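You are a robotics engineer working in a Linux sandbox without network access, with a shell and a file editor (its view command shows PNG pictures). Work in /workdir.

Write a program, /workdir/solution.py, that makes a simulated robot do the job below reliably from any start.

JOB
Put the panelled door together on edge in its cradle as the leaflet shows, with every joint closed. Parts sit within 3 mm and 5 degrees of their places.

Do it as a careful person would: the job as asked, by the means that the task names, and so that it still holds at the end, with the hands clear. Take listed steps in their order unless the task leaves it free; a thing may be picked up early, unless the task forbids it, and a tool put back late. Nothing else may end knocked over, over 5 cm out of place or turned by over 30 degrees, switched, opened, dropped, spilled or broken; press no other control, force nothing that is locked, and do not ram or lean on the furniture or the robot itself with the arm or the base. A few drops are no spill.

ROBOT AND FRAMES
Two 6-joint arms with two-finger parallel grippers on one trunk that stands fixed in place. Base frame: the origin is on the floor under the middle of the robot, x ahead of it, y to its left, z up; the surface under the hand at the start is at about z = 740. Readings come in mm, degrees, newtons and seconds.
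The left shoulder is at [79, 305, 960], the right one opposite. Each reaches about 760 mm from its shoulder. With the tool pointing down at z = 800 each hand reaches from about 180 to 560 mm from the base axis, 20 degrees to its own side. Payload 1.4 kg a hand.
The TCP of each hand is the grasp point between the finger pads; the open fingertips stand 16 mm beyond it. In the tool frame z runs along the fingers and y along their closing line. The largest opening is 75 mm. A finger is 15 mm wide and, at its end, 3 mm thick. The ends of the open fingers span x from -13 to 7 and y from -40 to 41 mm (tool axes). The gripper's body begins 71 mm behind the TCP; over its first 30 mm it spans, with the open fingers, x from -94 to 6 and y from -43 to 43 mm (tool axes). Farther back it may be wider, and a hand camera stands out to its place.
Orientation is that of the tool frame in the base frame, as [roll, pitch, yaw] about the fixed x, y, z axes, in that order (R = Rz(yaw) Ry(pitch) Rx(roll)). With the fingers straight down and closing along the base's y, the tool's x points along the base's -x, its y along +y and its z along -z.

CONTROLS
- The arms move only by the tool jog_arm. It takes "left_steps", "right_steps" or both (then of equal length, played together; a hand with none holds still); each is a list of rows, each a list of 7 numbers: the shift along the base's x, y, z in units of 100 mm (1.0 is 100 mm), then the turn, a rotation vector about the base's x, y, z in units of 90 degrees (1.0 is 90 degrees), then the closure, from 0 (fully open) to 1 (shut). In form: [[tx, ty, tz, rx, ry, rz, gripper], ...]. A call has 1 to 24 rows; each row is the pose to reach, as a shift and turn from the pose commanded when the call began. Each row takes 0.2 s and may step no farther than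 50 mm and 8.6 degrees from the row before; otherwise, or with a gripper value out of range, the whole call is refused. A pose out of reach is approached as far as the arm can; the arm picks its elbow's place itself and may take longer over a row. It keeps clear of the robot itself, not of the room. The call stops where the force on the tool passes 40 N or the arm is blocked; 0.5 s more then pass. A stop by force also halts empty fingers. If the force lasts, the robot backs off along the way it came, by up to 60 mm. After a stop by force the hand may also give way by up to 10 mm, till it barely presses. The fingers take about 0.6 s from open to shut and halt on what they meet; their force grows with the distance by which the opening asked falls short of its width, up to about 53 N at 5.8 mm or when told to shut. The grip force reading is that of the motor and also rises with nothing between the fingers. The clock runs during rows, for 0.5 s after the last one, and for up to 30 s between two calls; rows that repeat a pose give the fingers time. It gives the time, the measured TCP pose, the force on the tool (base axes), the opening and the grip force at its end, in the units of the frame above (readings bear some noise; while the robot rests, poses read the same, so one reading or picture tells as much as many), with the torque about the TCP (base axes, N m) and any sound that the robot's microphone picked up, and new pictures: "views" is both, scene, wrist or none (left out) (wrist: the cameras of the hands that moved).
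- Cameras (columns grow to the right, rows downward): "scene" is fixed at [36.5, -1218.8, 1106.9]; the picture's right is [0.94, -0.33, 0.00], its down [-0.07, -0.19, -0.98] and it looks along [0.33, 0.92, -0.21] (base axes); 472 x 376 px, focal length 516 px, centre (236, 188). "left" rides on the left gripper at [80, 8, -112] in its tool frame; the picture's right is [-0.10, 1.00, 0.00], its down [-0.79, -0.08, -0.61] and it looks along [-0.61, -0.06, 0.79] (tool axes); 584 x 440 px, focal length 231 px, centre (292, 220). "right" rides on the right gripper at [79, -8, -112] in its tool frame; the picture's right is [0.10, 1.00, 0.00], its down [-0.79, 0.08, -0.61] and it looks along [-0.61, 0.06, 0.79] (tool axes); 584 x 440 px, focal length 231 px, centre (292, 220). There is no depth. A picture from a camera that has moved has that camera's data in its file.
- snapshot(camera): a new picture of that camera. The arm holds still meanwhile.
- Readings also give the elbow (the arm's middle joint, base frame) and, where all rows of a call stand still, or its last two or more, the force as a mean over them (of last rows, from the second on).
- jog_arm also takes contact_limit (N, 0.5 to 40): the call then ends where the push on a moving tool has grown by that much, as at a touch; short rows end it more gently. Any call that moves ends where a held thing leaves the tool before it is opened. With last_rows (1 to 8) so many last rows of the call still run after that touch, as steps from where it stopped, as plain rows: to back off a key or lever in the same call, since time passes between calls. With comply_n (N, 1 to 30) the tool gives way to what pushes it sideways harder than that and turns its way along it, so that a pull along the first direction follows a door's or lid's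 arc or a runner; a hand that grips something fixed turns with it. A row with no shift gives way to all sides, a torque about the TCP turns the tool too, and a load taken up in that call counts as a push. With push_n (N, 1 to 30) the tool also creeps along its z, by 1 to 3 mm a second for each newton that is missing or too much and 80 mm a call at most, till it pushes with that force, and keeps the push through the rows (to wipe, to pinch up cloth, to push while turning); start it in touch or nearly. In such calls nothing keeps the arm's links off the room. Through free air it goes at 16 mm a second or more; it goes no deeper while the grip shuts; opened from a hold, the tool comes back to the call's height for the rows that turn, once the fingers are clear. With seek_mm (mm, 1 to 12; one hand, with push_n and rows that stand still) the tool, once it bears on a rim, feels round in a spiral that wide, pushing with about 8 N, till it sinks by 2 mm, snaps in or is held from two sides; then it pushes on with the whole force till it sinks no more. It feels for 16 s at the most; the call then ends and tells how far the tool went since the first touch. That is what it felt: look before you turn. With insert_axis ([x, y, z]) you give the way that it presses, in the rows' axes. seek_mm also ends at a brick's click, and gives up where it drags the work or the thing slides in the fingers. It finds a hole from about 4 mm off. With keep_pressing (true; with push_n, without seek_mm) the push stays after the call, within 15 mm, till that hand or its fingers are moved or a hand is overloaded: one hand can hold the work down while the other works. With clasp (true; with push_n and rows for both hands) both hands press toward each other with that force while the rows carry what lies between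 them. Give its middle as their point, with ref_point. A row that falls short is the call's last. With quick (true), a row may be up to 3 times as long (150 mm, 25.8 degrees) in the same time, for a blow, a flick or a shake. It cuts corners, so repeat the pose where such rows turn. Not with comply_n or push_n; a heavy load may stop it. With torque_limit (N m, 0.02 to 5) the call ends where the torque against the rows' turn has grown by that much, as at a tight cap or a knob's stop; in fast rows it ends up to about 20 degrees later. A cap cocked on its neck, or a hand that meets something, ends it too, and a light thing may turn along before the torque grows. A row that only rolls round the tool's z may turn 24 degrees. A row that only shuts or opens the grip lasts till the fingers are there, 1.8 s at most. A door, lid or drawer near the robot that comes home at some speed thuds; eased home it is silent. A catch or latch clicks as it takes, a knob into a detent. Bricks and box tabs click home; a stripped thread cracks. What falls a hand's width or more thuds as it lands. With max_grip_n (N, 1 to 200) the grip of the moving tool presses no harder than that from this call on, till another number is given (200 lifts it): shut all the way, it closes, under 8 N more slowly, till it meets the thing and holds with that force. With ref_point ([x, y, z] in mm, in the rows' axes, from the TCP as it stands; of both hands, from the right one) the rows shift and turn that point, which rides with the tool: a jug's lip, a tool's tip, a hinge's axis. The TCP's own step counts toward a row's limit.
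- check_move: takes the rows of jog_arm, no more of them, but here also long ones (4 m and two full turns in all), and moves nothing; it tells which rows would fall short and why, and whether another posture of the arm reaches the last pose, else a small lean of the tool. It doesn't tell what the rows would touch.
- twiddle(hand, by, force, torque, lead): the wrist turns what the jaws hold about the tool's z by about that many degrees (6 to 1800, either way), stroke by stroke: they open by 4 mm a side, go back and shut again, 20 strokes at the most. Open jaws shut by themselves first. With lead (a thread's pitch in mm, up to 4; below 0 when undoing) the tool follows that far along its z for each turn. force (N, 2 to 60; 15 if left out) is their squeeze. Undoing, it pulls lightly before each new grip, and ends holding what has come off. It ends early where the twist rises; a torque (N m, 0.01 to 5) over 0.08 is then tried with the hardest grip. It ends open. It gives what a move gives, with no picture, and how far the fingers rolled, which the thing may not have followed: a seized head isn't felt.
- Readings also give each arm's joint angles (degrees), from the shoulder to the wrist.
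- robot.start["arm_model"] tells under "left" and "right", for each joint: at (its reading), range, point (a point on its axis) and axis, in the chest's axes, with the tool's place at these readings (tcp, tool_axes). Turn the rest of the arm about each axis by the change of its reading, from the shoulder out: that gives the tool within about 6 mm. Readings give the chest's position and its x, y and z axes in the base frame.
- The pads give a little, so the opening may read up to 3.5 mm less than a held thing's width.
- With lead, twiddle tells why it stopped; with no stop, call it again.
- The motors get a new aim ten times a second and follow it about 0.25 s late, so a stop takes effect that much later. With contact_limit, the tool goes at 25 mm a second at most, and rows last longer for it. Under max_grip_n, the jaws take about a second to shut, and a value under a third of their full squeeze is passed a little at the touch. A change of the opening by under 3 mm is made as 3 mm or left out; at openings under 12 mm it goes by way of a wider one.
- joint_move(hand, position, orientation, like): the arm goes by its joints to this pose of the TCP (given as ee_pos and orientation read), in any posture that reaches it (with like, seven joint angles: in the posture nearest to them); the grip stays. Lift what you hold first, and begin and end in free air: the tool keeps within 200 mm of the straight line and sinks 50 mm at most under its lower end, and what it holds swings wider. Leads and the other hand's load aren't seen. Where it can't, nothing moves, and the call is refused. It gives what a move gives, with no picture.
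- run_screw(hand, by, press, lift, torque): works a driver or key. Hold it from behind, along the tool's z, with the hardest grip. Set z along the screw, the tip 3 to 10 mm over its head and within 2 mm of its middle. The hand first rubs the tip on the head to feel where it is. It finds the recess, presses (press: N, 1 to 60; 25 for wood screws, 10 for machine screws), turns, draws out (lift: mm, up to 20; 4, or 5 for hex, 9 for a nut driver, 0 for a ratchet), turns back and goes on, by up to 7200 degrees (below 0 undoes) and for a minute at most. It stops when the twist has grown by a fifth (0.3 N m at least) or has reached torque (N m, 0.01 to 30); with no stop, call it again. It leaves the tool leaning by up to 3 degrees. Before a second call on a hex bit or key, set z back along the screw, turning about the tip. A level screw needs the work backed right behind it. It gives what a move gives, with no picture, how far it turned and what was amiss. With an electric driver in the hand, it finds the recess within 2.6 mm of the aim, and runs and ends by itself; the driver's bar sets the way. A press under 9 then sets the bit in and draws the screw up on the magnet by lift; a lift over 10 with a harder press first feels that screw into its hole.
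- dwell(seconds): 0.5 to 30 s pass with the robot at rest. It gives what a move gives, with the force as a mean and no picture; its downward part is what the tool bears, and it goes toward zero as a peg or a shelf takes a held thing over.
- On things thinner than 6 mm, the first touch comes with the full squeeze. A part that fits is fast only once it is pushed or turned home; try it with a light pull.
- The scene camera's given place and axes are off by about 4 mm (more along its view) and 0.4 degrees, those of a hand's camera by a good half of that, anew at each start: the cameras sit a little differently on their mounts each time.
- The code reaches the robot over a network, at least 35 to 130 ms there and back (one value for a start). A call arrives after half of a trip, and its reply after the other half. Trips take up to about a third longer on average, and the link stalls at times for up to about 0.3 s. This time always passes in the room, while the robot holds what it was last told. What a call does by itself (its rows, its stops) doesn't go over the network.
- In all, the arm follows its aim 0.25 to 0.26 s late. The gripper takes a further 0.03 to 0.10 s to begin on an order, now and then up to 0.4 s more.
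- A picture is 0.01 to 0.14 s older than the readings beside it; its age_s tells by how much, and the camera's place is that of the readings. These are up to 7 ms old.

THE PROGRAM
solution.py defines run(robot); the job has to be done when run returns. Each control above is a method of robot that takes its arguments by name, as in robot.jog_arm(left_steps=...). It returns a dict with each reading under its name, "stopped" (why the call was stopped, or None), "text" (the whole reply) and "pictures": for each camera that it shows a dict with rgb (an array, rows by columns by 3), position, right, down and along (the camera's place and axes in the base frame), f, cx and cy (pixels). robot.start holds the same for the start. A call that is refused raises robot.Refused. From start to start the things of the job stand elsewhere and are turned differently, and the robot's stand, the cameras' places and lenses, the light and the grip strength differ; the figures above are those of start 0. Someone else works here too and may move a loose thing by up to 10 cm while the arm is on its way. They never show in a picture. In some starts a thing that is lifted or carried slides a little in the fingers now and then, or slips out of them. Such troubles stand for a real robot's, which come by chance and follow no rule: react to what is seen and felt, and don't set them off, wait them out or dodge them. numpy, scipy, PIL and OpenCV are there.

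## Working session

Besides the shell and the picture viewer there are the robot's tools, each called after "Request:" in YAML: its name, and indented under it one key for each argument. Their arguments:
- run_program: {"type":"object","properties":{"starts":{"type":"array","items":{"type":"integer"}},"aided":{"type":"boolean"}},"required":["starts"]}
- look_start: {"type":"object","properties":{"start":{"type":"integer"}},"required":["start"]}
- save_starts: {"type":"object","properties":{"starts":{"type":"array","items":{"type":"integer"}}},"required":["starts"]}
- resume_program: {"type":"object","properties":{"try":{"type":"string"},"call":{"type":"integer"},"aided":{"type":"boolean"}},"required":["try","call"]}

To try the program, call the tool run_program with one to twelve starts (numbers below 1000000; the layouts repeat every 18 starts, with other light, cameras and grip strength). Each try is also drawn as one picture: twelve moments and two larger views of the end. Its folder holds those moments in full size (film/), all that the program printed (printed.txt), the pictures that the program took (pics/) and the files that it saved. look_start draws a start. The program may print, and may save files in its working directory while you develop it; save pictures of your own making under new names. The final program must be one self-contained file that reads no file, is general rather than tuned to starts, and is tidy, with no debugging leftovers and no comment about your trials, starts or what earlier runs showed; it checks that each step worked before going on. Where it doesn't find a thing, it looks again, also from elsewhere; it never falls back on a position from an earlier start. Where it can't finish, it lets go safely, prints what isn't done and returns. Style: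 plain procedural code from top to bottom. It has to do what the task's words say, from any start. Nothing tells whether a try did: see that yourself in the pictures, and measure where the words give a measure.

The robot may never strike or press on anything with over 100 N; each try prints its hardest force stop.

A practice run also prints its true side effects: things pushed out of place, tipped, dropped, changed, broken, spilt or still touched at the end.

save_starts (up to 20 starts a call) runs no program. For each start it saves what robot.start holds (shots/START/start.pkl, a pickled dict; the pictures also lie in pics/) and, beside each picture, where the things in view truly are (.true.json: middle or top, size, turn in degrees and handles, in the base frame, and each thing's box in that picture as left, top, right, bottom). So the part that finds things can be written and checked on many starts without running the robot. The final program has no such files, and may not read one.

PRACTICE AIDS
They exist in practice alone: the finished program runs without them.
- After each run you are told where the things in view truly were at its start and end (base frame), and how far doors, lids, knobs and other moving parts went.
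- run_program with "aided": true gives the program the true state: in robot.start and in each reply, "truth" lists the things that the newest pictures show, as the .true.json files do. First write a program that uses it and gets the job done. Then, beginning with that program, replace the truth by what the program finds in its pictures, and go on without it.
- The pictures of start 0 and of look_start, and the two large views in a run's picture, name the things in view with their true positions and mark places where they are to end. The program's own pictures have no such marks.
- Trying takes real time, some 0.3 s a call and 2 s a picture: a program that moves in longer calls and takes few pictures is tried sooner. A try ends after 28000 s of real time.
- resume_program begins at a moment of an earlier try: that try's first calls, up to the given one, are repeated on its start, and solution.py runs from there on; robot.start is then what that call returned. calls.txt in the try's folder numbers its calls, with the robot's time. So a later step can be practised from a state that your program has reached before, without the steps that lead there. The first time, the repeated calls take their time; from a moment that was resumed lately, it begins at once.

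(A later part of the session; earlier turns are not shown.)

View /workdir/dev/s.png

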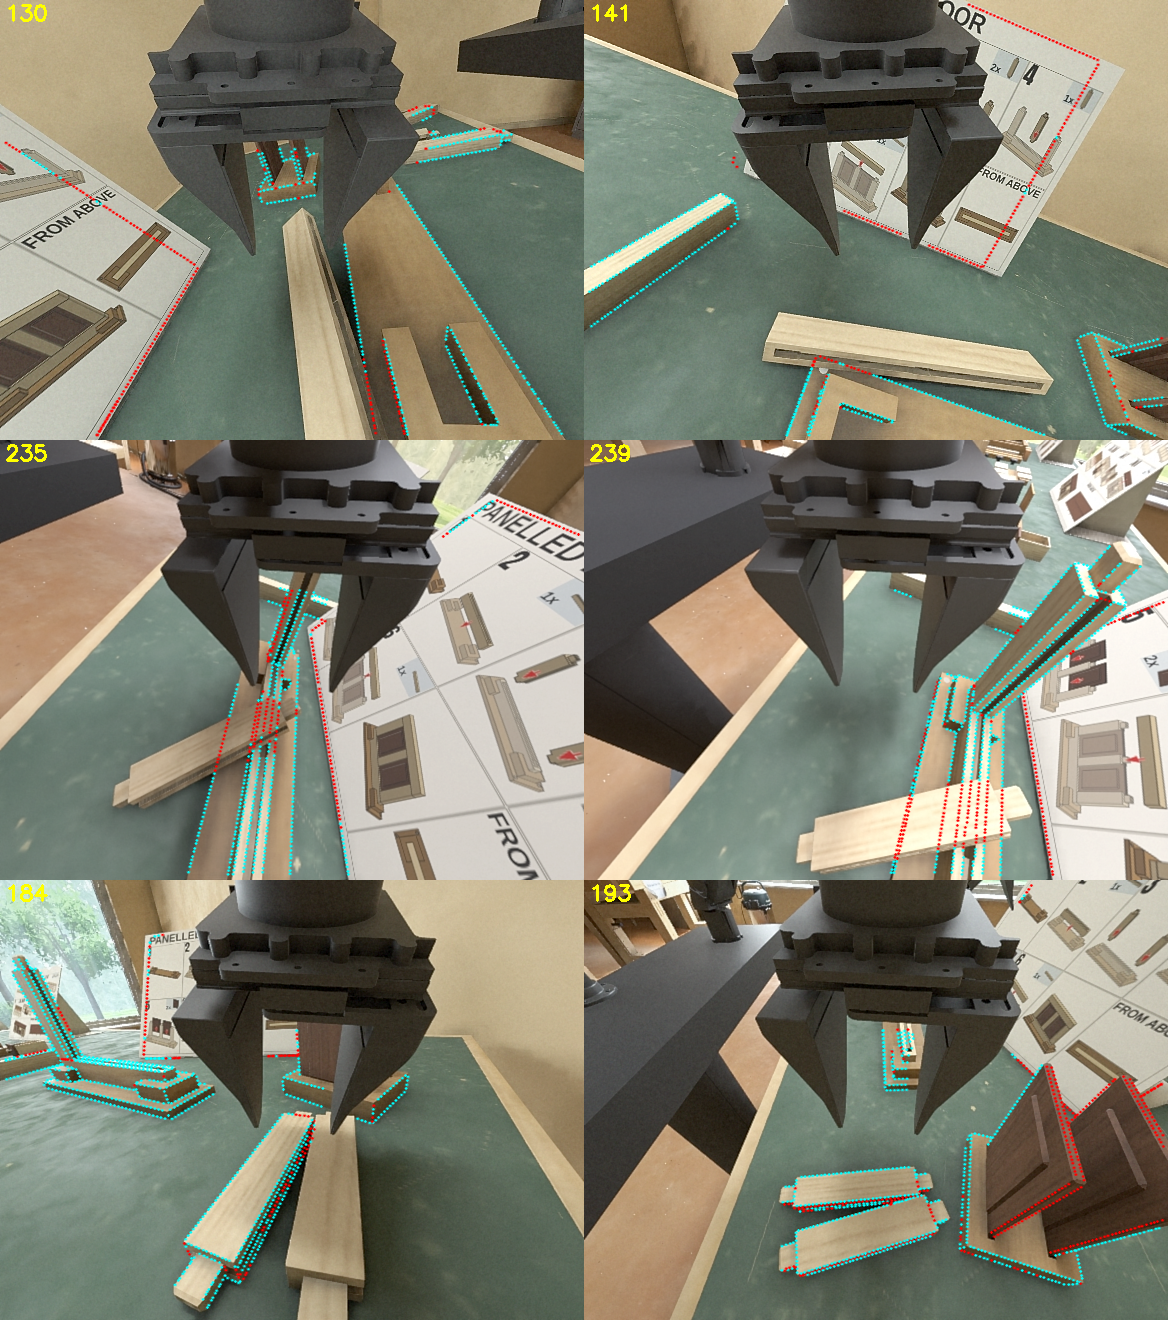

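```bash
cd /workdir; wc -l src/*.py; cat src/a_kin.py src/b_see.py src/c_world.py
```

```text
  152 src/a_kin.py
  185 src/b_see.py
  222 src/c_world.py
  256 src/d_move.py
  386 src/e_find.py
  205 src/f_grasp.py
  546 src/g_work.py
 1952 total
"""Puts the panelled door together in its cradle.

The hand cameras are fitted to box models of the parts. A Kalman filter turns these fits into the poses of the parts
and the errors of both arms. Grasps and paths are planned on that estimate, and the joints are mated by touch.
Lengths are in mm, angles in degrees, forces in N. A part's x is its thickness, its y runs along the door, its z up.
"""
from contextlib import suppress
from functools import cache
from itertools import islice
from types import SimpleNamespace

import cv2
import numpy as np
from scipy.sparse.csgraph import dijkstra
from scipy.spatial.transform import Rotation as Rot

HANDS = ("left", "right")
OTHER = {"left": "right", "right": "left"}
SIDE = {"left": 1.0, "right": -1.0}
Q_LOW = np.array([-148.0, -88.0, 30.0, -88.0, 2.0, -118.0])
Q_HIGH = np.array([173.0, 118.0, 175.0, 88.0, 178.0, 118.0])
EX, EY, EZ = np.eye(3)


# ---------------------------------------------------------------- poses and arm kinematics

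def pose(R=None, p=(0.0, 0.0, 0.0)):
    R = np.eye(3) if R is None else R
    T = np.zeros(np.broadcast_shapes(R.shape[:-2], np.shape(p)[:-1]) + (4, 4))
    T[..., :3, :3], T[..., :3, 3], T[..., 3, 3] = R, p, 1.0
    return T


def rot(vector):
    return cv2.Rodrigues(np.radians(np.asarray(vector, float)))[0]


def twist(e):
    return pose(rot(e[3:]), e[:3])


def turn_of(T):
    return Rot.from_matrix(T[..., :3, :3]).as_rotvec(degrees=True)


def inv(T):
    R = np.swapaxes(T[..., :3, :3], -1, -2)
    return pose(R, -(R @ T[..., :3, 3:])[..., 0])


def apply(T, points):
    points = np.asarray(points, float)
    if points.ndim == 1:
        return T[..., :3, :3] @ points + T[..., :3, 3]
    return points @ np.swapaxes(T[..., :3, :3], -1, -2) + T[..., None, :3, 3]


def shifted(T, d):
    return pose(T[..., :3, :3], T[..., :3, 3] + d)


def turned(T, vector, point):
    """The pose T turned about a point of the base frame."""
    R = rot(vector)
    return pose(R, point - R @ point) @ T


def between(A, B, s):
    return pose(rot(s * turn_of(B @ inv(A))) @ A[:3, :3], (1 - s) * A[:3, 3] + s * B[:3, 3])


def adjoint(T):
    """Maps a small motion in the frame T to the same motion about the base frame's origin."""
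    R = T[:3, :3]
    return np.block([[R, np.radians(np.cross(T[:3, 3], R.T)).T], [np.zeros((3, 3)), R]])


def chain(hand, q):
    """Points and axes of the six joints, and the tool's pose, for one posture or many."""
    s = SIDE[hand]
    q1, q2, q3, q4, q5, q6 = np.moveaxis(np.radians(q)[..., None], -2, 0)
    phi, psi, theta, swing, roll = -s * q1, q2 + q3 - np.pi / 2, q2 + q3 + q4 - np.pi / 2, s * (q5 - np.pi / 2), -s * q6
    out, n = np.cos(phi) * EX + np.sin(phi) * EY, np.cos(phi) * EY - np.sin(phi) * EX
    base = (60.0, 300.0 * s, 960.0) + 0 * out
    shoulder = base + 20 * out
    elbow = shoulder + 264 * (np.sin(q2) * out + np.cos(q2) * EZ)
    fore = elbow + (245 * np.cos(psi) + 60 * np.sin(psi)) * out + (60 * np.cos(psi) - 245 * np.sin(psi)) * EZ
    u, v = np.cos(theta) * out - np.sin(theta) * EZ, np.sin(theta) * out + np.cos(theta) * EZ
    wrist = fore + 74 * u
    z, y0 = np.cos(swing) * u + np.sin(swing) * n, np.cos(swing) * n - np.sin(swing) * u
    x, y = np.sin(roll) * y0 - np.cos(roll) * v, np.cos(roll) * y0 + np.sin(roll) * v
    return (np.stack([base, shoulder, elbow, fore, wrist, wrist], -2),
            np.stack([0 * n - s * EZ, n, n, n, s * v, -s * z], -2),
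            pose(np.stack([x, y, z], -1), wrist + 166.3 * z + 44 * x))


def fk(hand, q):
    return chain(hand, q)[2]


def ik(hand, T, reach=516.0):
    """Joint angles for tool poses (one or many), drawn in to where the wrist is within reach of the shoulder."""
    s = SIDE[hand]
    x, z = T[..., :3, 0], T[..., :3, 2]
    w = T[..., :3, 3] - 166.3 * z - 44 * x - (60.0, 300.0 * s, 960.0)
    phi = np.arctan2(w[..., 1], w[..., 0])
    c, sn = np.cos(phi), np.sin(phi)
    zr, zn = c * z[..., 0] + sn * z[..., 1], c * z[..., 1] - sn * z[..., 0]
    xr, xn = c * x[..., 0] + sn * x[..., 1], c * x[..., 1] - sn * x[..., 0]
    theta = (np.arctan2(-z[..., 2], zr) + np.pi / 2) % (2 * np.pi) - np.pi / 2
    r = np.hypot(w[..., 0], w[..., 1]) - 20 - 74 * np.cos(theta)
    h = w[..., 2] + 74 * np.sin(theta)
    d, lean = np.clip(np.hypot(r, h), 20, reach), np.arctan2(r, h)
    swing = np.arcsin(np.clip(zn, -1, 1))
    q2 = lean - np.arccos((d * d + 264 ** 2 - 245 ** 2 - 60 ** 2) / (2 * 264 * d))
    psi = np.arctan2(264 * np.cos(q2) - d * np.cos(lean), d * np.sin(lean) - 264 * np.sin(q2)) + np.arctan2(60, 245)
    xu = xr * np.cos(theta) - x[..., 2] * np.sin(theta)
    xv = xr * np.sin(theta) + x[..., 2] * np.cos(theta)
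    roll = np.arctan2(np.cos(swing) * xn - np.sin(swing) * xu, -xv)
    return np.degrees(np.stack([-s * phi, q2, psi - q2 + np.pi / 2, theta - psi, np.pi / 2 + s * swing, -s * roll], -1))


def leeway(q):
    """Degrees left to the nearest joint limit; negative for postures that the arm can't take."""
    return np.minimum(q - Q_LOW, Q_HIGH - q).min(-1)


def jacobian(hand, q, point):
    """Shift of a point that rides on the tool, and the turn, per degree of each joint."""
    points, axes, _ = chain(hand, q)
    return np.swapaxes(np.concatenate([np.radians(np.cross(axes, point[..., None, :] - points)), axes], -1), -1, -2)


def gravity(hand, q):
    """Torque (N m) that the arm's weight puts on each joint."""
    points, axes, T = chain(hand, q)
    middles = [(points[..., k, :] + points[..., min(k + 1, 5), :]) / 2 for k in range(1, 5)] + [apply(T, (-35, 0, -90))]
    torque = 0.0
    for k, (mass, middle) in enumerate(zip((1.47, 0.98, 0.47, 0.4, 0.8), middles)):
        lever = middle[..., None, :] - points
        torque += 0.00981 * mass * (lever[..., 0] * axes[..., 1] - lever[..., 1] * axes[..., 0]) * (np.arange(6) < k + 2)
    return torque


def read_pose(reading, hand):
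    R = Rot.from_euler("xyz", reading[hand + "_orientation"], degrees=True).as_matrix()
    return pose(R, reading[hand + "_ee_pos"])


def tool(p, yaw=0.0, tilt=0.0, roll=0.0):
    """Tool pose: fingers down, tilted forward, headed by yaw and rolled about the fingers."""
    return pose(rot(yaw * EZ) @ rot((180 - tilt) * EY) @ rot(roll * EZ), p)


# ---------------------------------------------------------------- edges of box models in a picture

GAMMA = 2.2


def blocks(boxes, stuff="robot"):
    """A body made of boxes (x0, x1, y0, y1, z0, z1)."""
    boxes = np.array(boxes, float).reshape(-1, 3, 2)
    return {"low": boxes.min(-1), "high": boxes.max(-1), "stuff": stuff}


def solid(boxes, stuff, rims=(), blunt=np.inf, edged=True):
    """A body with points along its boxes' edges and along further rims, none farther than blunt from z = 0."""
    model = blocks(boxes, stuff)
    lines = [(np.array(a, float), np.array(b, float), False) for a, b in rims]
    for low, high in zip(model["low"], model["high"]) if edged else ():
        for k in range(3):
            for a, b in ((low, low), (low, high), (high, low), (high, high)):
                corner = np.where(np.arange(3) == (k + 1) % 3, a, b)
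                lines.append((np.where(np.arange(3) == k, low, corner), np.where(np.arange(3) == k, high, corner), True))
    found = []
    for start, end, boxed in lines:
        length = np.linalg.norm(end - start)
        t = (end - start) / length
        s = np.arange(0.5, length, 1.0)
        P = start + s[:, None] * t
        keep = np.abs(P[:, 2]) < blunt
        if boxed:
            u, v = np.roll(t, 1) * 0.02, np.roll(t, 2) * 0.02
            Q = P[:, None, None] + np.array([u + v, u - v, v - u, -u - v])[:, None]
            keep &= np.all((Q > model["low"]) & (Q < model["high"]), -1).any(-1).sum(-1) % 2 == 1
        found.append((P[keep], np.tile(t, (keep.sum(), 1)), np.minimum(s, length - s)[keep]))
    model["points"], model["tangents"], model["room"] = (np.concatenate(a) for a in zip(*found))
    return model


def gripper_mask(hand, opening, shape):
    """Where a hand's camera sees its own gripper."""
    s = np.clip(opening / 75.0, 0, 1)
    outlines = [([(291, 187), (292, 210), (290, 335), (245, 335), (221, 299), (228, 279), (279, 213)],
                 [(230, 192), (236, 210), (235, 335), (187, 350), (123, 305), (135, 287), (215, 215)]),
                ([(292, 187), (304, 212), (350, 270), (366, 316), (345, 360), (303, 300), (291, 200)],
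                 [(357, 182), (377, 206), (452, 259), (488, 307), (440, 364), (367, 300), (353, 195)]),
                ([(188, 305), (360, 298), (360, 340), (180, 340)], [(300, 300), (480, 290), (440, 340), (300, 340)]),
                ([(187, 335), (428, 326), (438, 386), (383, 441), (224, 441), (186, 398), (173, 378)],) * 2]
    mask = np.zeros(shape[:2], np.uint8)
    for shut, wide in outlines:
        cv2.fillPoly(mask, [np.round((1 - s) * np.array(shut) + s * np.array(wide)).astype(np.int32)], 1)
    mask = cv2.dilate(mask, cv2.getStructuringElement(cv2.MORPH_ELLIPSE, (19, 19)))
    return (mask if hand == "left" else mask[:, ::-1]) > 0


def camera_pose(picture):
    u, _, vt = np.linalg.svd(np.array([picture["right"], picture["down"], picture["along"]]).T)
    return pose(u @ vt, picture["position"])


def project(view, X):
    return view["f"] * X[..., :2] / np.maximum(X[..., 2:], 1.0) + view["centre"]


def cast(scene, rays):
    """Depth, index of the thing and face normal where rays from the camera first meet the scene."""
    depth, thing, normal = np.full(len(rays), np.inf), np.full(len(rays), -1), np.zeros((len(rays), 3))
    for k, (model, T) in enumerate(scene):
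        origin = -T[:3, :3].T @ T[:3, 3]
        d = 1.0 / (rays @ T[:3, :3] + 1e-12)[:, None]
        a, b = (model["low"] - origin) * d, (model["high"] - origin) * d
        near = np.minimum(a, b)
        enter = near.max(-1)
        enter[(enter > np.maximum(a, b).min(-1)) | (enter < 0)] = np.inf
        box = enter.argmin(1)
        first = enter[np.arange(len(rays)), box]
        hit = np.flatnonzero(first < depth)
        depth[hit], thing[hit] = first[hit], k
        normal[hit] = T[:3, :3].T[near[hit, box[hit]].argmax(-1)]
    return depth, thing, normal


def visible_edges(view, scene, wanted, spacing=5.0):
    """Points on the edges that should show. The scene lists (model, pose in the camera's frame)."""
    height, width = view["mask"].shape
    found = []
    for k in wanted:
        model, T = scene[k]
        X, t = apply(T, model["points"]), model["tangents"] @ T[:3, :3].T
        uv = project(view, X)
        step = project(view, X + t) - uv
        speed = np.linalg.norm(step, axis=1) + 1e-9
        i = np.flatnonzero((X[:, 2] > 15) & np.all((uv > 4) & (uv < (width - 5, height - 5)), 1)
                           & (model["room"] * speed > 1.5))
        i = i[~view["mask"][uv[i, 1].astype(int), uv[i, 0].astype(int)]]
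        i = i[np.diff(np.floor(np.cumsum(speed[i]) / spacing), prepend=-1) > 0]
        found.append((np.full(len(i), k), i, X[i], uv[i], step[i] / speed[i, None]))
    thing, index, X, uv, along = (np.concatenate(a) for a in zip(*found))
    across = np.c_[-along[:, 1], along[:, 0]]
    pixels = np.vstack([uv, uv - 1.2 * across, uv + 1.2 * across])
    depth, hit, normal = cast(scene, np.c_[(pixels - view["centre"]) / view["f"], np.ones(len(pixels))])
    depth, hit, normal = depth.reshape(3, -1), hit.reshape(3, -1), normal.reshape(3, -1, 3)
    stuff = np.array([m["stuff"] for m, _ in scene] + [""])[hit]
    alike = (stuff[1] == stuff[2]) & (np.abs((normal[1] * normal[2]).sum(1)) > 0.9)
    rim = np.abs(depth[1] - X[:, 2]) + np.abs(depth[2] - X[:, 2]) < 0.1 * X[:, 2]
    keep = (depth[0] > X[:, 2] - 0.7) & ((hit[1] == thing) | (hit[2] == thing)) & (~alike | rim)
    keep &= (stuff[1] != "robot") & (stuff[2] != "robot")
    outward = (stuff[2] == "table").astype(float) - (stuff[1] == "table")
    edges = {"thing": thing, "index": index, "X": X, "uv": uv, "across": across, "outward": outward}
    return {key: value[keep] for key, value in edges.items()}


def edge_profiles(view, edges, reach):
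    """How much of an edge the picture shows at each half pixel across the expected edges."""
    s = np.arange(-reach - 0.5, reach + 0.51, 0.5)
    across = edges["across"]
    along = np.c_[across[:, 1], -across[:, 0]]
    grid = (edges["uv"][:, None] + s[:, None] * across[:, None]).astype(np.float32)
    strips = [cv2.remap(view["light"], grid + np.float32(a * along[:, None]), None, cv2.INTER_CUBIC,
                        borderMode=cv2.BORDER_REPLICATE) for a in (-1.6, 0.0, 1.6)]
    light = sum(strips) / 3
    colour = 255 * np.maximum(light, 0) ** (1 / GAMMA)
    gradient = np.linalg.norm(light[:, 2:] - light[:, :-2], axis=-1)
    contrast = np.linalg.norm(colour[:, 4:] - colour[:, :-4], axis=-1) / (1.2 + colour[:, 2:-2].mean(-1) / 55)
    redness = (colour[..., 0] - colour[..., 1]) / (colour.sum(-1) + 40)
    redness = np.pad(redness, ((0, 0), (3, 3)), "edge")
    drop = (redness[:, :-8] - redness[:, 8:]) * edges["outward"][:, None]
    trust = np.where(edges["outward"][:, None] != 0, np.clip(0.6 + 14 * drop, 0.05, 1.2), 0.8)
    hidden = cv2.remap(view["mask"].astype(np.uint8), grid[:, 1:-1].copy(), None, cv2.INTER_NEAREST,
                       borderMode=cv2.BORDER_CONSTANT, borderValue=1) > 0
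    left, middle, right = gradient[:, :-2], gradient[:, 1:-1], gradient[:, 2:]
    peak = (middle > left) & (middle >= right) & (contrast > 3) & ~hidden[:, 1:-1]
    peak &= middle > 0.3 * cv2.dilate(gradient, np.ones((1, 9), np.uint8))[:, 1:-1]
    place = s[2:-2] + 0.25 * (left - right) / np.minimum(left - 2 * middle + right, -1e-9) * peak
    strength = peak * trust[:, 1:-1] * contrast ** 2 / (contrast ** 2 + 100)
    return place, strength


def nearest_edges(place, strength, blur):
    """For each expected offset, the offset of the likeliest edge and how well it fits."""
    rows = np.arange(len(place))[:, None]
    top = np.argsort(-strength, 1)[:, :8]
    at, weight = place[rows, top], strength[rows, top]
    s = (np.arange(place.shape[1]) - (place.shape[1] - 1) / 2) * 0.5
    fit = weight[:, None] / (1 + ((at[:, None] - s[:, None]) / blur) ** 2) ** 2
    best = fit.argmax(-1)
    return at[rows, best], fit.max(-1)


def edge_jacobian(view, edges):
    """Pixels across each edge per mm of shift and per degree of turn about the camera, in its axes."""
    X, n = edges["X"], edges["across"]
    g = np.c_[n, -(n * X[:, :2]).sum(1) / X[:, 2]] * (view["f"] / X[:, 2:])
    return np.c_[g, np.radians(np.cross(X, g))]


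def align(view, edges, J, known, tries, reach):
    """The best change of unit-variance parameters, now at known, for edges that move by J per unit of them."""
    place, strength = edge_profiles(view, edges, reach)
    rows = np.arange(len(J))
    spread = np.percentile(np.linalg.norm(J, axis=1), 80)
    E = np.random.default_rng(0).normal(size=(tries, J.shape[1])) * min(1.1, reach / 2.5 / spread)
    E[0] = 0
    for blur in [b for b in (6.0, 3.0) if b < reach / 2] + [1.6, 0.9]:
        at, fit = nearest_edges(place, strength, blur)
        for _ in range(4):
            cell = np.round(2 * E @ J.T + (place.shape[1] - 1) / 2).astype(int)
            inside = (cell >= 0) & (cell < place.shape[1])
            cell = np.clip(cell, 0, place.shape[1] - 1)
            target, quality = at[rows, cell], fit[rows, cell] * inside
            weight = quality / (0.7 * blur) ** 2
            score = quality.sum(1) - 0.5 * ((E + known) ** 2).sum(1)
            H = (J.T * weight[:, None]) @ J + np.eye(J.shape[1])
            E = np.linalg.solve(H, ((weight * target) @ J - known)[..., None])[..., 0]
        order = np.argsort(-score)
        result = E[order[0]], H[order[0]], quality[order[0]]
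        E = E[order[:max(1, len(E) // 2)]]
    return result


def sample(view, image, X):
    """An image's values at points of the camera's frame, and whether the camera sees there."""
    uv = project(view, X).astype(np.float32).reshape(-1, X.shape[-2], 2)
    values = cv2.remap(image, uv, None, cv2.INTER_LINEAR)
    hidden = cv2.remap(view["mask"].astype(np.uint8), uv, None, cv2.INTER_NEAREST, borderValue=1)
    return values.reshape(X.shape[:-1] + image.shape[2:]), (hidden.reshape(X.shape[:-1]) == 0) & (X[..., 2] > 10)


# ---------------------------------------------------------------- the things, and what is known of them and the arms

TABLE = 740.0
STAND = (-150, 155, -460, 460, 600, 865)
BOTH = (1, -1)
STILE_RIMS = np.array([((x * half, s * y0, 18), (x * half, s * y1, 18)) for x in BOTH for s in BOTH
                       for half, y0, y1 in ((4.2, 0, 8.5), (3.3, 8.5, 112), (4.2, 112, 132))]
                      + [((-4.2, s * 132, 18), (4.2, s * 132, 18)) for s in BOTH])
PANEL_RIMS = [rim for x in BOTH for s in BOTH for rim in (((x * 3, s * 50, -73.7), (x * 3, s * 50, 73.7)),
                                                          ((x * 1.7, -50, s * 75), (x * 1.7, 50, s * 75)))]
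MODELS = {
    "cradle": solid([(-40, 40, -170, 170, 0, 12)] + [(-26, 26, s * 140.5, s * 156, 12, 34) for s in BOTH]
                    + [(x * 10.5, x * 26, s * 96, s * 140.5, 12, 34) for x in BOTH for s in BOTH], "beech"),
    "bottom stile": solid([(-10, 10, -140, 140, -18, 18)], "ash", STILE_RIMS),
    "top stile": solid([(-10, 10, -140, 140, -18, 18)], "ash", -STILE_RIMS),
    "rail": solid([(-10, 10, -18, 18, -69, 69)] + [(-4, 4, -10, 10, s * 69, s * 87) for s in BOTH], "ash",
                  [((x * 3.3, -18, -69), (x * 3.3, -18, 69)) for x in BOTH], 85),
    "muntin": solid([(-10, 10, -16, 16, -69, 69)] + [(-4, 4, -8.5, 8.5, s * 69, s * 87) for s in BOTH], "ash",
                    [((x * 3.3, s * 16, -69), (x * 3.3, s * 16, 69)) for x in BOTH for s in BOTH], 85),
    "panel": solid([(-3, 3, -50, 50, -73.7, 73.7), (-1.7, 1.7, -50, 50, -75, 75), (-5.5, 5.5, -35, 35, -58, 58)], "walnut",
                   PANEL_RIMS, edged=False),
    "holder": solid([(-48, 48, -65, 65, 0, 25)], "beech"),
    "leaflet": solid([(0, 1, -210, 210, 0, 305)], "paper"),
}
KINDS = {name: name.removeprefix("first ").removeprefix("second ") for name in (
    "cradle", "bottom stile", "top stile", "first rail", "second rail", "muntin", "holder", "first panel",
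    "second panel", "leaflet")}
STILES = ("bottom stile", "top stile")
RAILS = ("first rail", "second rail")
STICKS = RAILS + ("muntin",)
PANELS = ("first panel", "second panel")
SLOTS = {panel: pose(None, (x, 0, 83)) for panel, x in zip(PANELS, (-26, 26))}
GRIP_WIDTH = {"bottom stile": 20, "top stile": 20, "rail": 36, "muntin": 32, "panel": 11}

# Each arm's errors: joint offsets, backlash, scatter from move to move, bending per N m, its foot, its camera.
OFFSET, PLAY, WOBBLE, BENDING, FOOT, MOUNT = (slice(6 * k, 6 * k + 6) for k in range(6))
ARM_MEAN = np.r_[np.zeros(6), -0.15, -0.04, 0, 0, -0.1, -0.1, np.zeros(6), 0, 0.02, 0, 0.3, 0.2, 0, np.zeros(12)]
ARM_SIGMA = np.r_[[1.8] * 6, [0.08] * 6, 0.06, 0.07, 0.07, 0.1, 0.1, 0.1, 0, 0.05, 0.05, 0.25, 0.25, 0,
                  3, 3, 3, 1.0, 1.0, 0, 2, 2, 3, 0.25, 0.25, 0.25]
ARM_AT = {"left": np.arange(36), "right": np.arange(36, 72)}
THING_AT = {name: np.arange(6) + 72 + 6 * k for k, name in enumerate(KINDS)}
STATES = 72 + 6 * len(KINDS)
STIFFNESS = np.radians([80.0, 80.0, 80.0, 10.0, 10.0, 10.0])
FRICTION = np.array([0.35, 1.0, 0.95, 0.8, 0.7, 0.75])


def new_state(robot):
    S = SimpleNamespace(robot=robot, things={}, arms={}, missing=set(KINDS), in_holder=set(PANELS), done=[], looks=0,
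                        unsure=set(), hints=[], lenience=0.0, failures=[], holder_turn=0.0, left_end=400.0,
                        x=np.zeros(STATES), P=np.zeros((STATES, STATES)))
    for hand in HANDS:
        at = ARM_AT[hand]
        S.x[at], S.P[at, at] = ARM_MEAN, ARM_SIGMA ** 2
        q, picture = ik(hand, read_pose(robot.start, hand)), robot.start["pictures"][hand]
        lens = {"f": picture["f"], "centre": np.array([picture["cx"], picture["cy"]]) - 0.5, "shape": np.shape(picture["rgb"])}
        S.arms[hand] = SimpleNamespace(q=q, aim=q, side=np.zeros(6), lash=np.zeros(6), sag=np.zeros(6), adrift=False,
                                       friction=FRICTION.copy(), closure=0.0, width=robot.start[hand + "_width"], holds=None,
                                       mount=inv(fk(hand, q)) @ camera_pose(picture), lens=lens)
    return S


def fork(S):
    """A copy of the state to try something on."""
    return SimpleNamespace(**{**vars(S), "things": dict(S.things), "x": S.x.copy(), "P": S.P.copy()})


def note_posture(S, hand, q):
    arm, at = S.arms[hand], ARM_AT[hand][WOBBLE]
    if np.abs(q - arm.q).max() > 0.25:
        S.x[at] = S.P[at] = S.P[:, at] = 0
        S.P[at, at] = ARM_SIGMA[WOBBLE] ** 2
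    arm.lash = np.where(np.abs(q - arm.q) > 2, arm.side, np.clip(arm.lash + (q - arm.q) / 0.16, -1, 1))
    arm.q = q


def take_readings(S, reply):
    for hand, arm in S.arms.items():
        note_posture(S, hand, ik(hand, read_pose(reply, hand)))
        arm.width = reply[hand + "_width"]


def foot_pose(S, hand):
    foot = pose(None, (60.0, 300.0 * SIDE[hand], 900.0))
    return foot @ twist(S.x[ARM_AT[hand]][FOOT]) @ inv(foot), foot


def bent(S, hand, q):
    """True joint angles for these readings."""
    errors = S.x[ARM_AT[hand]]
    return q + errors[OFFSET] + errors[BENDING] * gravity(hand, q)


def solve(S, hand, T):
    """The joint readings at which the tool truly has these poses."""
    true = ik(hand, inv(foot_pose(S, hand)[0]) @ T)
    return 2 * true - bent(S, hand, true)


def strain(S, hand):
    """Torque (N m) with which each joint presses on the work."""
    arm = S.arms[hand]
    beyond = arm.aim - arm.q - arm.sag
    return STIFFNESS * (beyond - np.clip(beyond, -1.3 * FRICTION, 1.3 * FRICTION))


def hand_state(S, hand):
    """The tool's true pose, and how it moves with each error."""
    arm, at = S.arms[hand], ARM_AT[hand]
    errors = S.x[at]
    load = gravity(hand, arm.q) - strain(S, hand)
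    q = arm.q + errors[OFFSET] + errors[PLAY] * arm.lash + errors[WOBBLE] + errors[BENDING] * load
    base, foot = foot_pose(S, hand)
    J = adjoint(base) @ jacobian(hand, q, np.zeros(3))
    rows = np.zeros((6, STATES))
    rows[:, at[:30]] = np.hstack([J, J * arm.lash, J, J * load, adjoint(foot)])
    return base @ fk(hand, q), rows


def thing_state(S, name):
    thing = S.things[name]
    T, rows = hand_state(S, thing.hand) if thing.hand else (pose(), np.zeros((6, STATES)))
    T = T @ thing.T @ twist(S.x[THING_AT[name]])
    rows[:, THING_AT[name]] = adjoint(T)
    return T, rows


def camera_state(S, view):
    T, rows = hand_state(S, view["hand"])
    at = ARM_AT[view["hand"]][MOUNT]
    T = T @ S.arms[view["hand"]].mount @ twist(S.x[at])
    rows[:, at] = adjoint(T)
    return T, rows


def hand_pose(S, hand):
    return hand_state(S, hand)[0]


def where(S, name):
    return thing_state(S, name)[0]


def grip_of(S, name):
    """The pose of the tool that holds a part, in the part's frame."""
    return inv(where(S, name)) @ hand_pose(S, S.things[name].hand)


def loosen(S, name, sigma, frame=None):
    """Allows for an unknown shift and turn of a thing, in the given frame or in base axes about its middle."""
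    T = where(S, name)
    A = adjoint(inv(T) @ (pose(None, T[:3, 3]) if frame is None else frame)) * sigma
    S.P[np.ix_(THING_AT[name], THING_AT[name])] += A @ A.T


def define(S, name, T, sigma, rows=0.0, hand=None, frame=None):
    """Gives a thing a pose whose error follows the rows, and is otherwise as large as sigma."""
    carrier, carried = hand_state(S, hand) if hand else (pose(), np.zeros((6, STATES)))
    F = np.eye(STATES)
    F[THING_AT[name]] = adjoint(inv(T)) @ (rows - carried)
    S.P, S.x[THING_AT[name]] = F @ S.P @ F.T, 0
    S.things[name] = SimpleNamespace(T=inv(carrier) @ T, hand=hand)
    loosen(S, name, sigma, frame)


def gripper_body(width):
    steps = ((-13, 6, 9, 16), (-19, 9, 1, 9), (-27, 12, -8, 1), (-38, 15, -18, -8), (-52, 18, -29, -18),
             (-72, 22, -42, -29), (-94, 28, -71, -42))
    boxes = [(x, 7, s * width / 2, s * (width / 2 + y), z0, z1) for x, y, z0, z1 in steps for s in BOTH]
    return blocks(boxes + [(-94, 8, -48, 48, -101, -61), (-79, -9, -36, 36, -200, -101), (-9, 105, -24, 24, -141, -106)])


def arm_bodies(S, hand, q=None):
    """An arm as boxes: gripper, wrist, forearm and upper arm."""
    points, axes, T = chain(hand, bent(S, hand, S.arms[hand].q if q is None else q))
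    base = foot_pose(S, hand)[0]
    bodies = [(gripper_body(S.arms[hand].width), base @ T)]
    for k in (3, 2, 1):
        along = points[k + 1] - points[k]
        length = np.linalg.norm(along)
        R = np.array([along / length, axes[1], np.cross(along / length, axes[1])]).T
        bodies.append((blocks([(-35, length + 35, -45, 45, -40, 103 if k == 3 else 40)]), base @ pose(R, points[k])))
    return bodies


def scene_from(S, view, C):
    """The known things, then the other arm and the room, in the frame of the camera at C."""
    bodies = [(MODELS[KINDS[name]], where(S, name)) for name in S.things] + arm_bodies(S, OTHER[view["hand"]])
    room = [(blocks([STAND]), pose()), (blocks([(100, 860, -650, 900, 700, TABLE - 3)], "table"), pose())]
    return [(model, inv(C) @ T) for model, T in bodies + room]


def fit(S, view, names, limit=40):
    """Fits the named things to a picture. Gives the new x and P, and each thing's count and quality of edges."""
    start, order = S.x, list(S.things)
    values, vectors = np.linalg.eigh(S.P)
    root, e = vectors * np.sqrt(np.maximum(values, 0)), np.zeros(STATES)
    result = start, S.P, {}
    for step in range(5):
        C, camera_rows = camera_state(S, view)
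        edges = visible_edges(view, scene_from(S, view, C), [order.index(name) for name in names], 5.0 if step else 7.0)
        if len(edges["uv"]) < 10:
            break
        pixels, A = edge_jacobian(view, edges) @ adjoint(inv(C)), np.zeros((len(edges["uv"]), STATES))
        for name in names:
            own = edges["thing"] == order.index(name)
            A[own] = pixels[own] @ ((thing_state(S, name)[1] - camera_rows) @ root)
        values, vectors = np.linalg.eigh(A.T @ A)
        V = vectors[:, -max(1, (values > 0.02).sum()):]
        reach = int(np.clip(3 * np.percentile(np.linalg.norm(A, axis=1), 80), 4, (limit, 8, 4, 4, 4)[step]))
        change, H, quality = align(view, edges, A @ V, e @ V, 1 if reach == 4 else reach ** 2 // 6, reach)
        e = V @ (e @ V + change)
        S.x = start + root @ e
        gain = root @ V
        seen = {name: quality[edges["thing"] == order.index(name)] for name in names}
        result = (S.x, S.P - gain @ (np.eye(len(H)) - np.linalg.inv(H)) @ gain.T,
                  {name: (len(q), q.mean()) for name, q in seen.items() if len(q)})
        if step and np.abs(A @ V @ change).max() < 0.7:
            break
    S.x = start
    return result
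```

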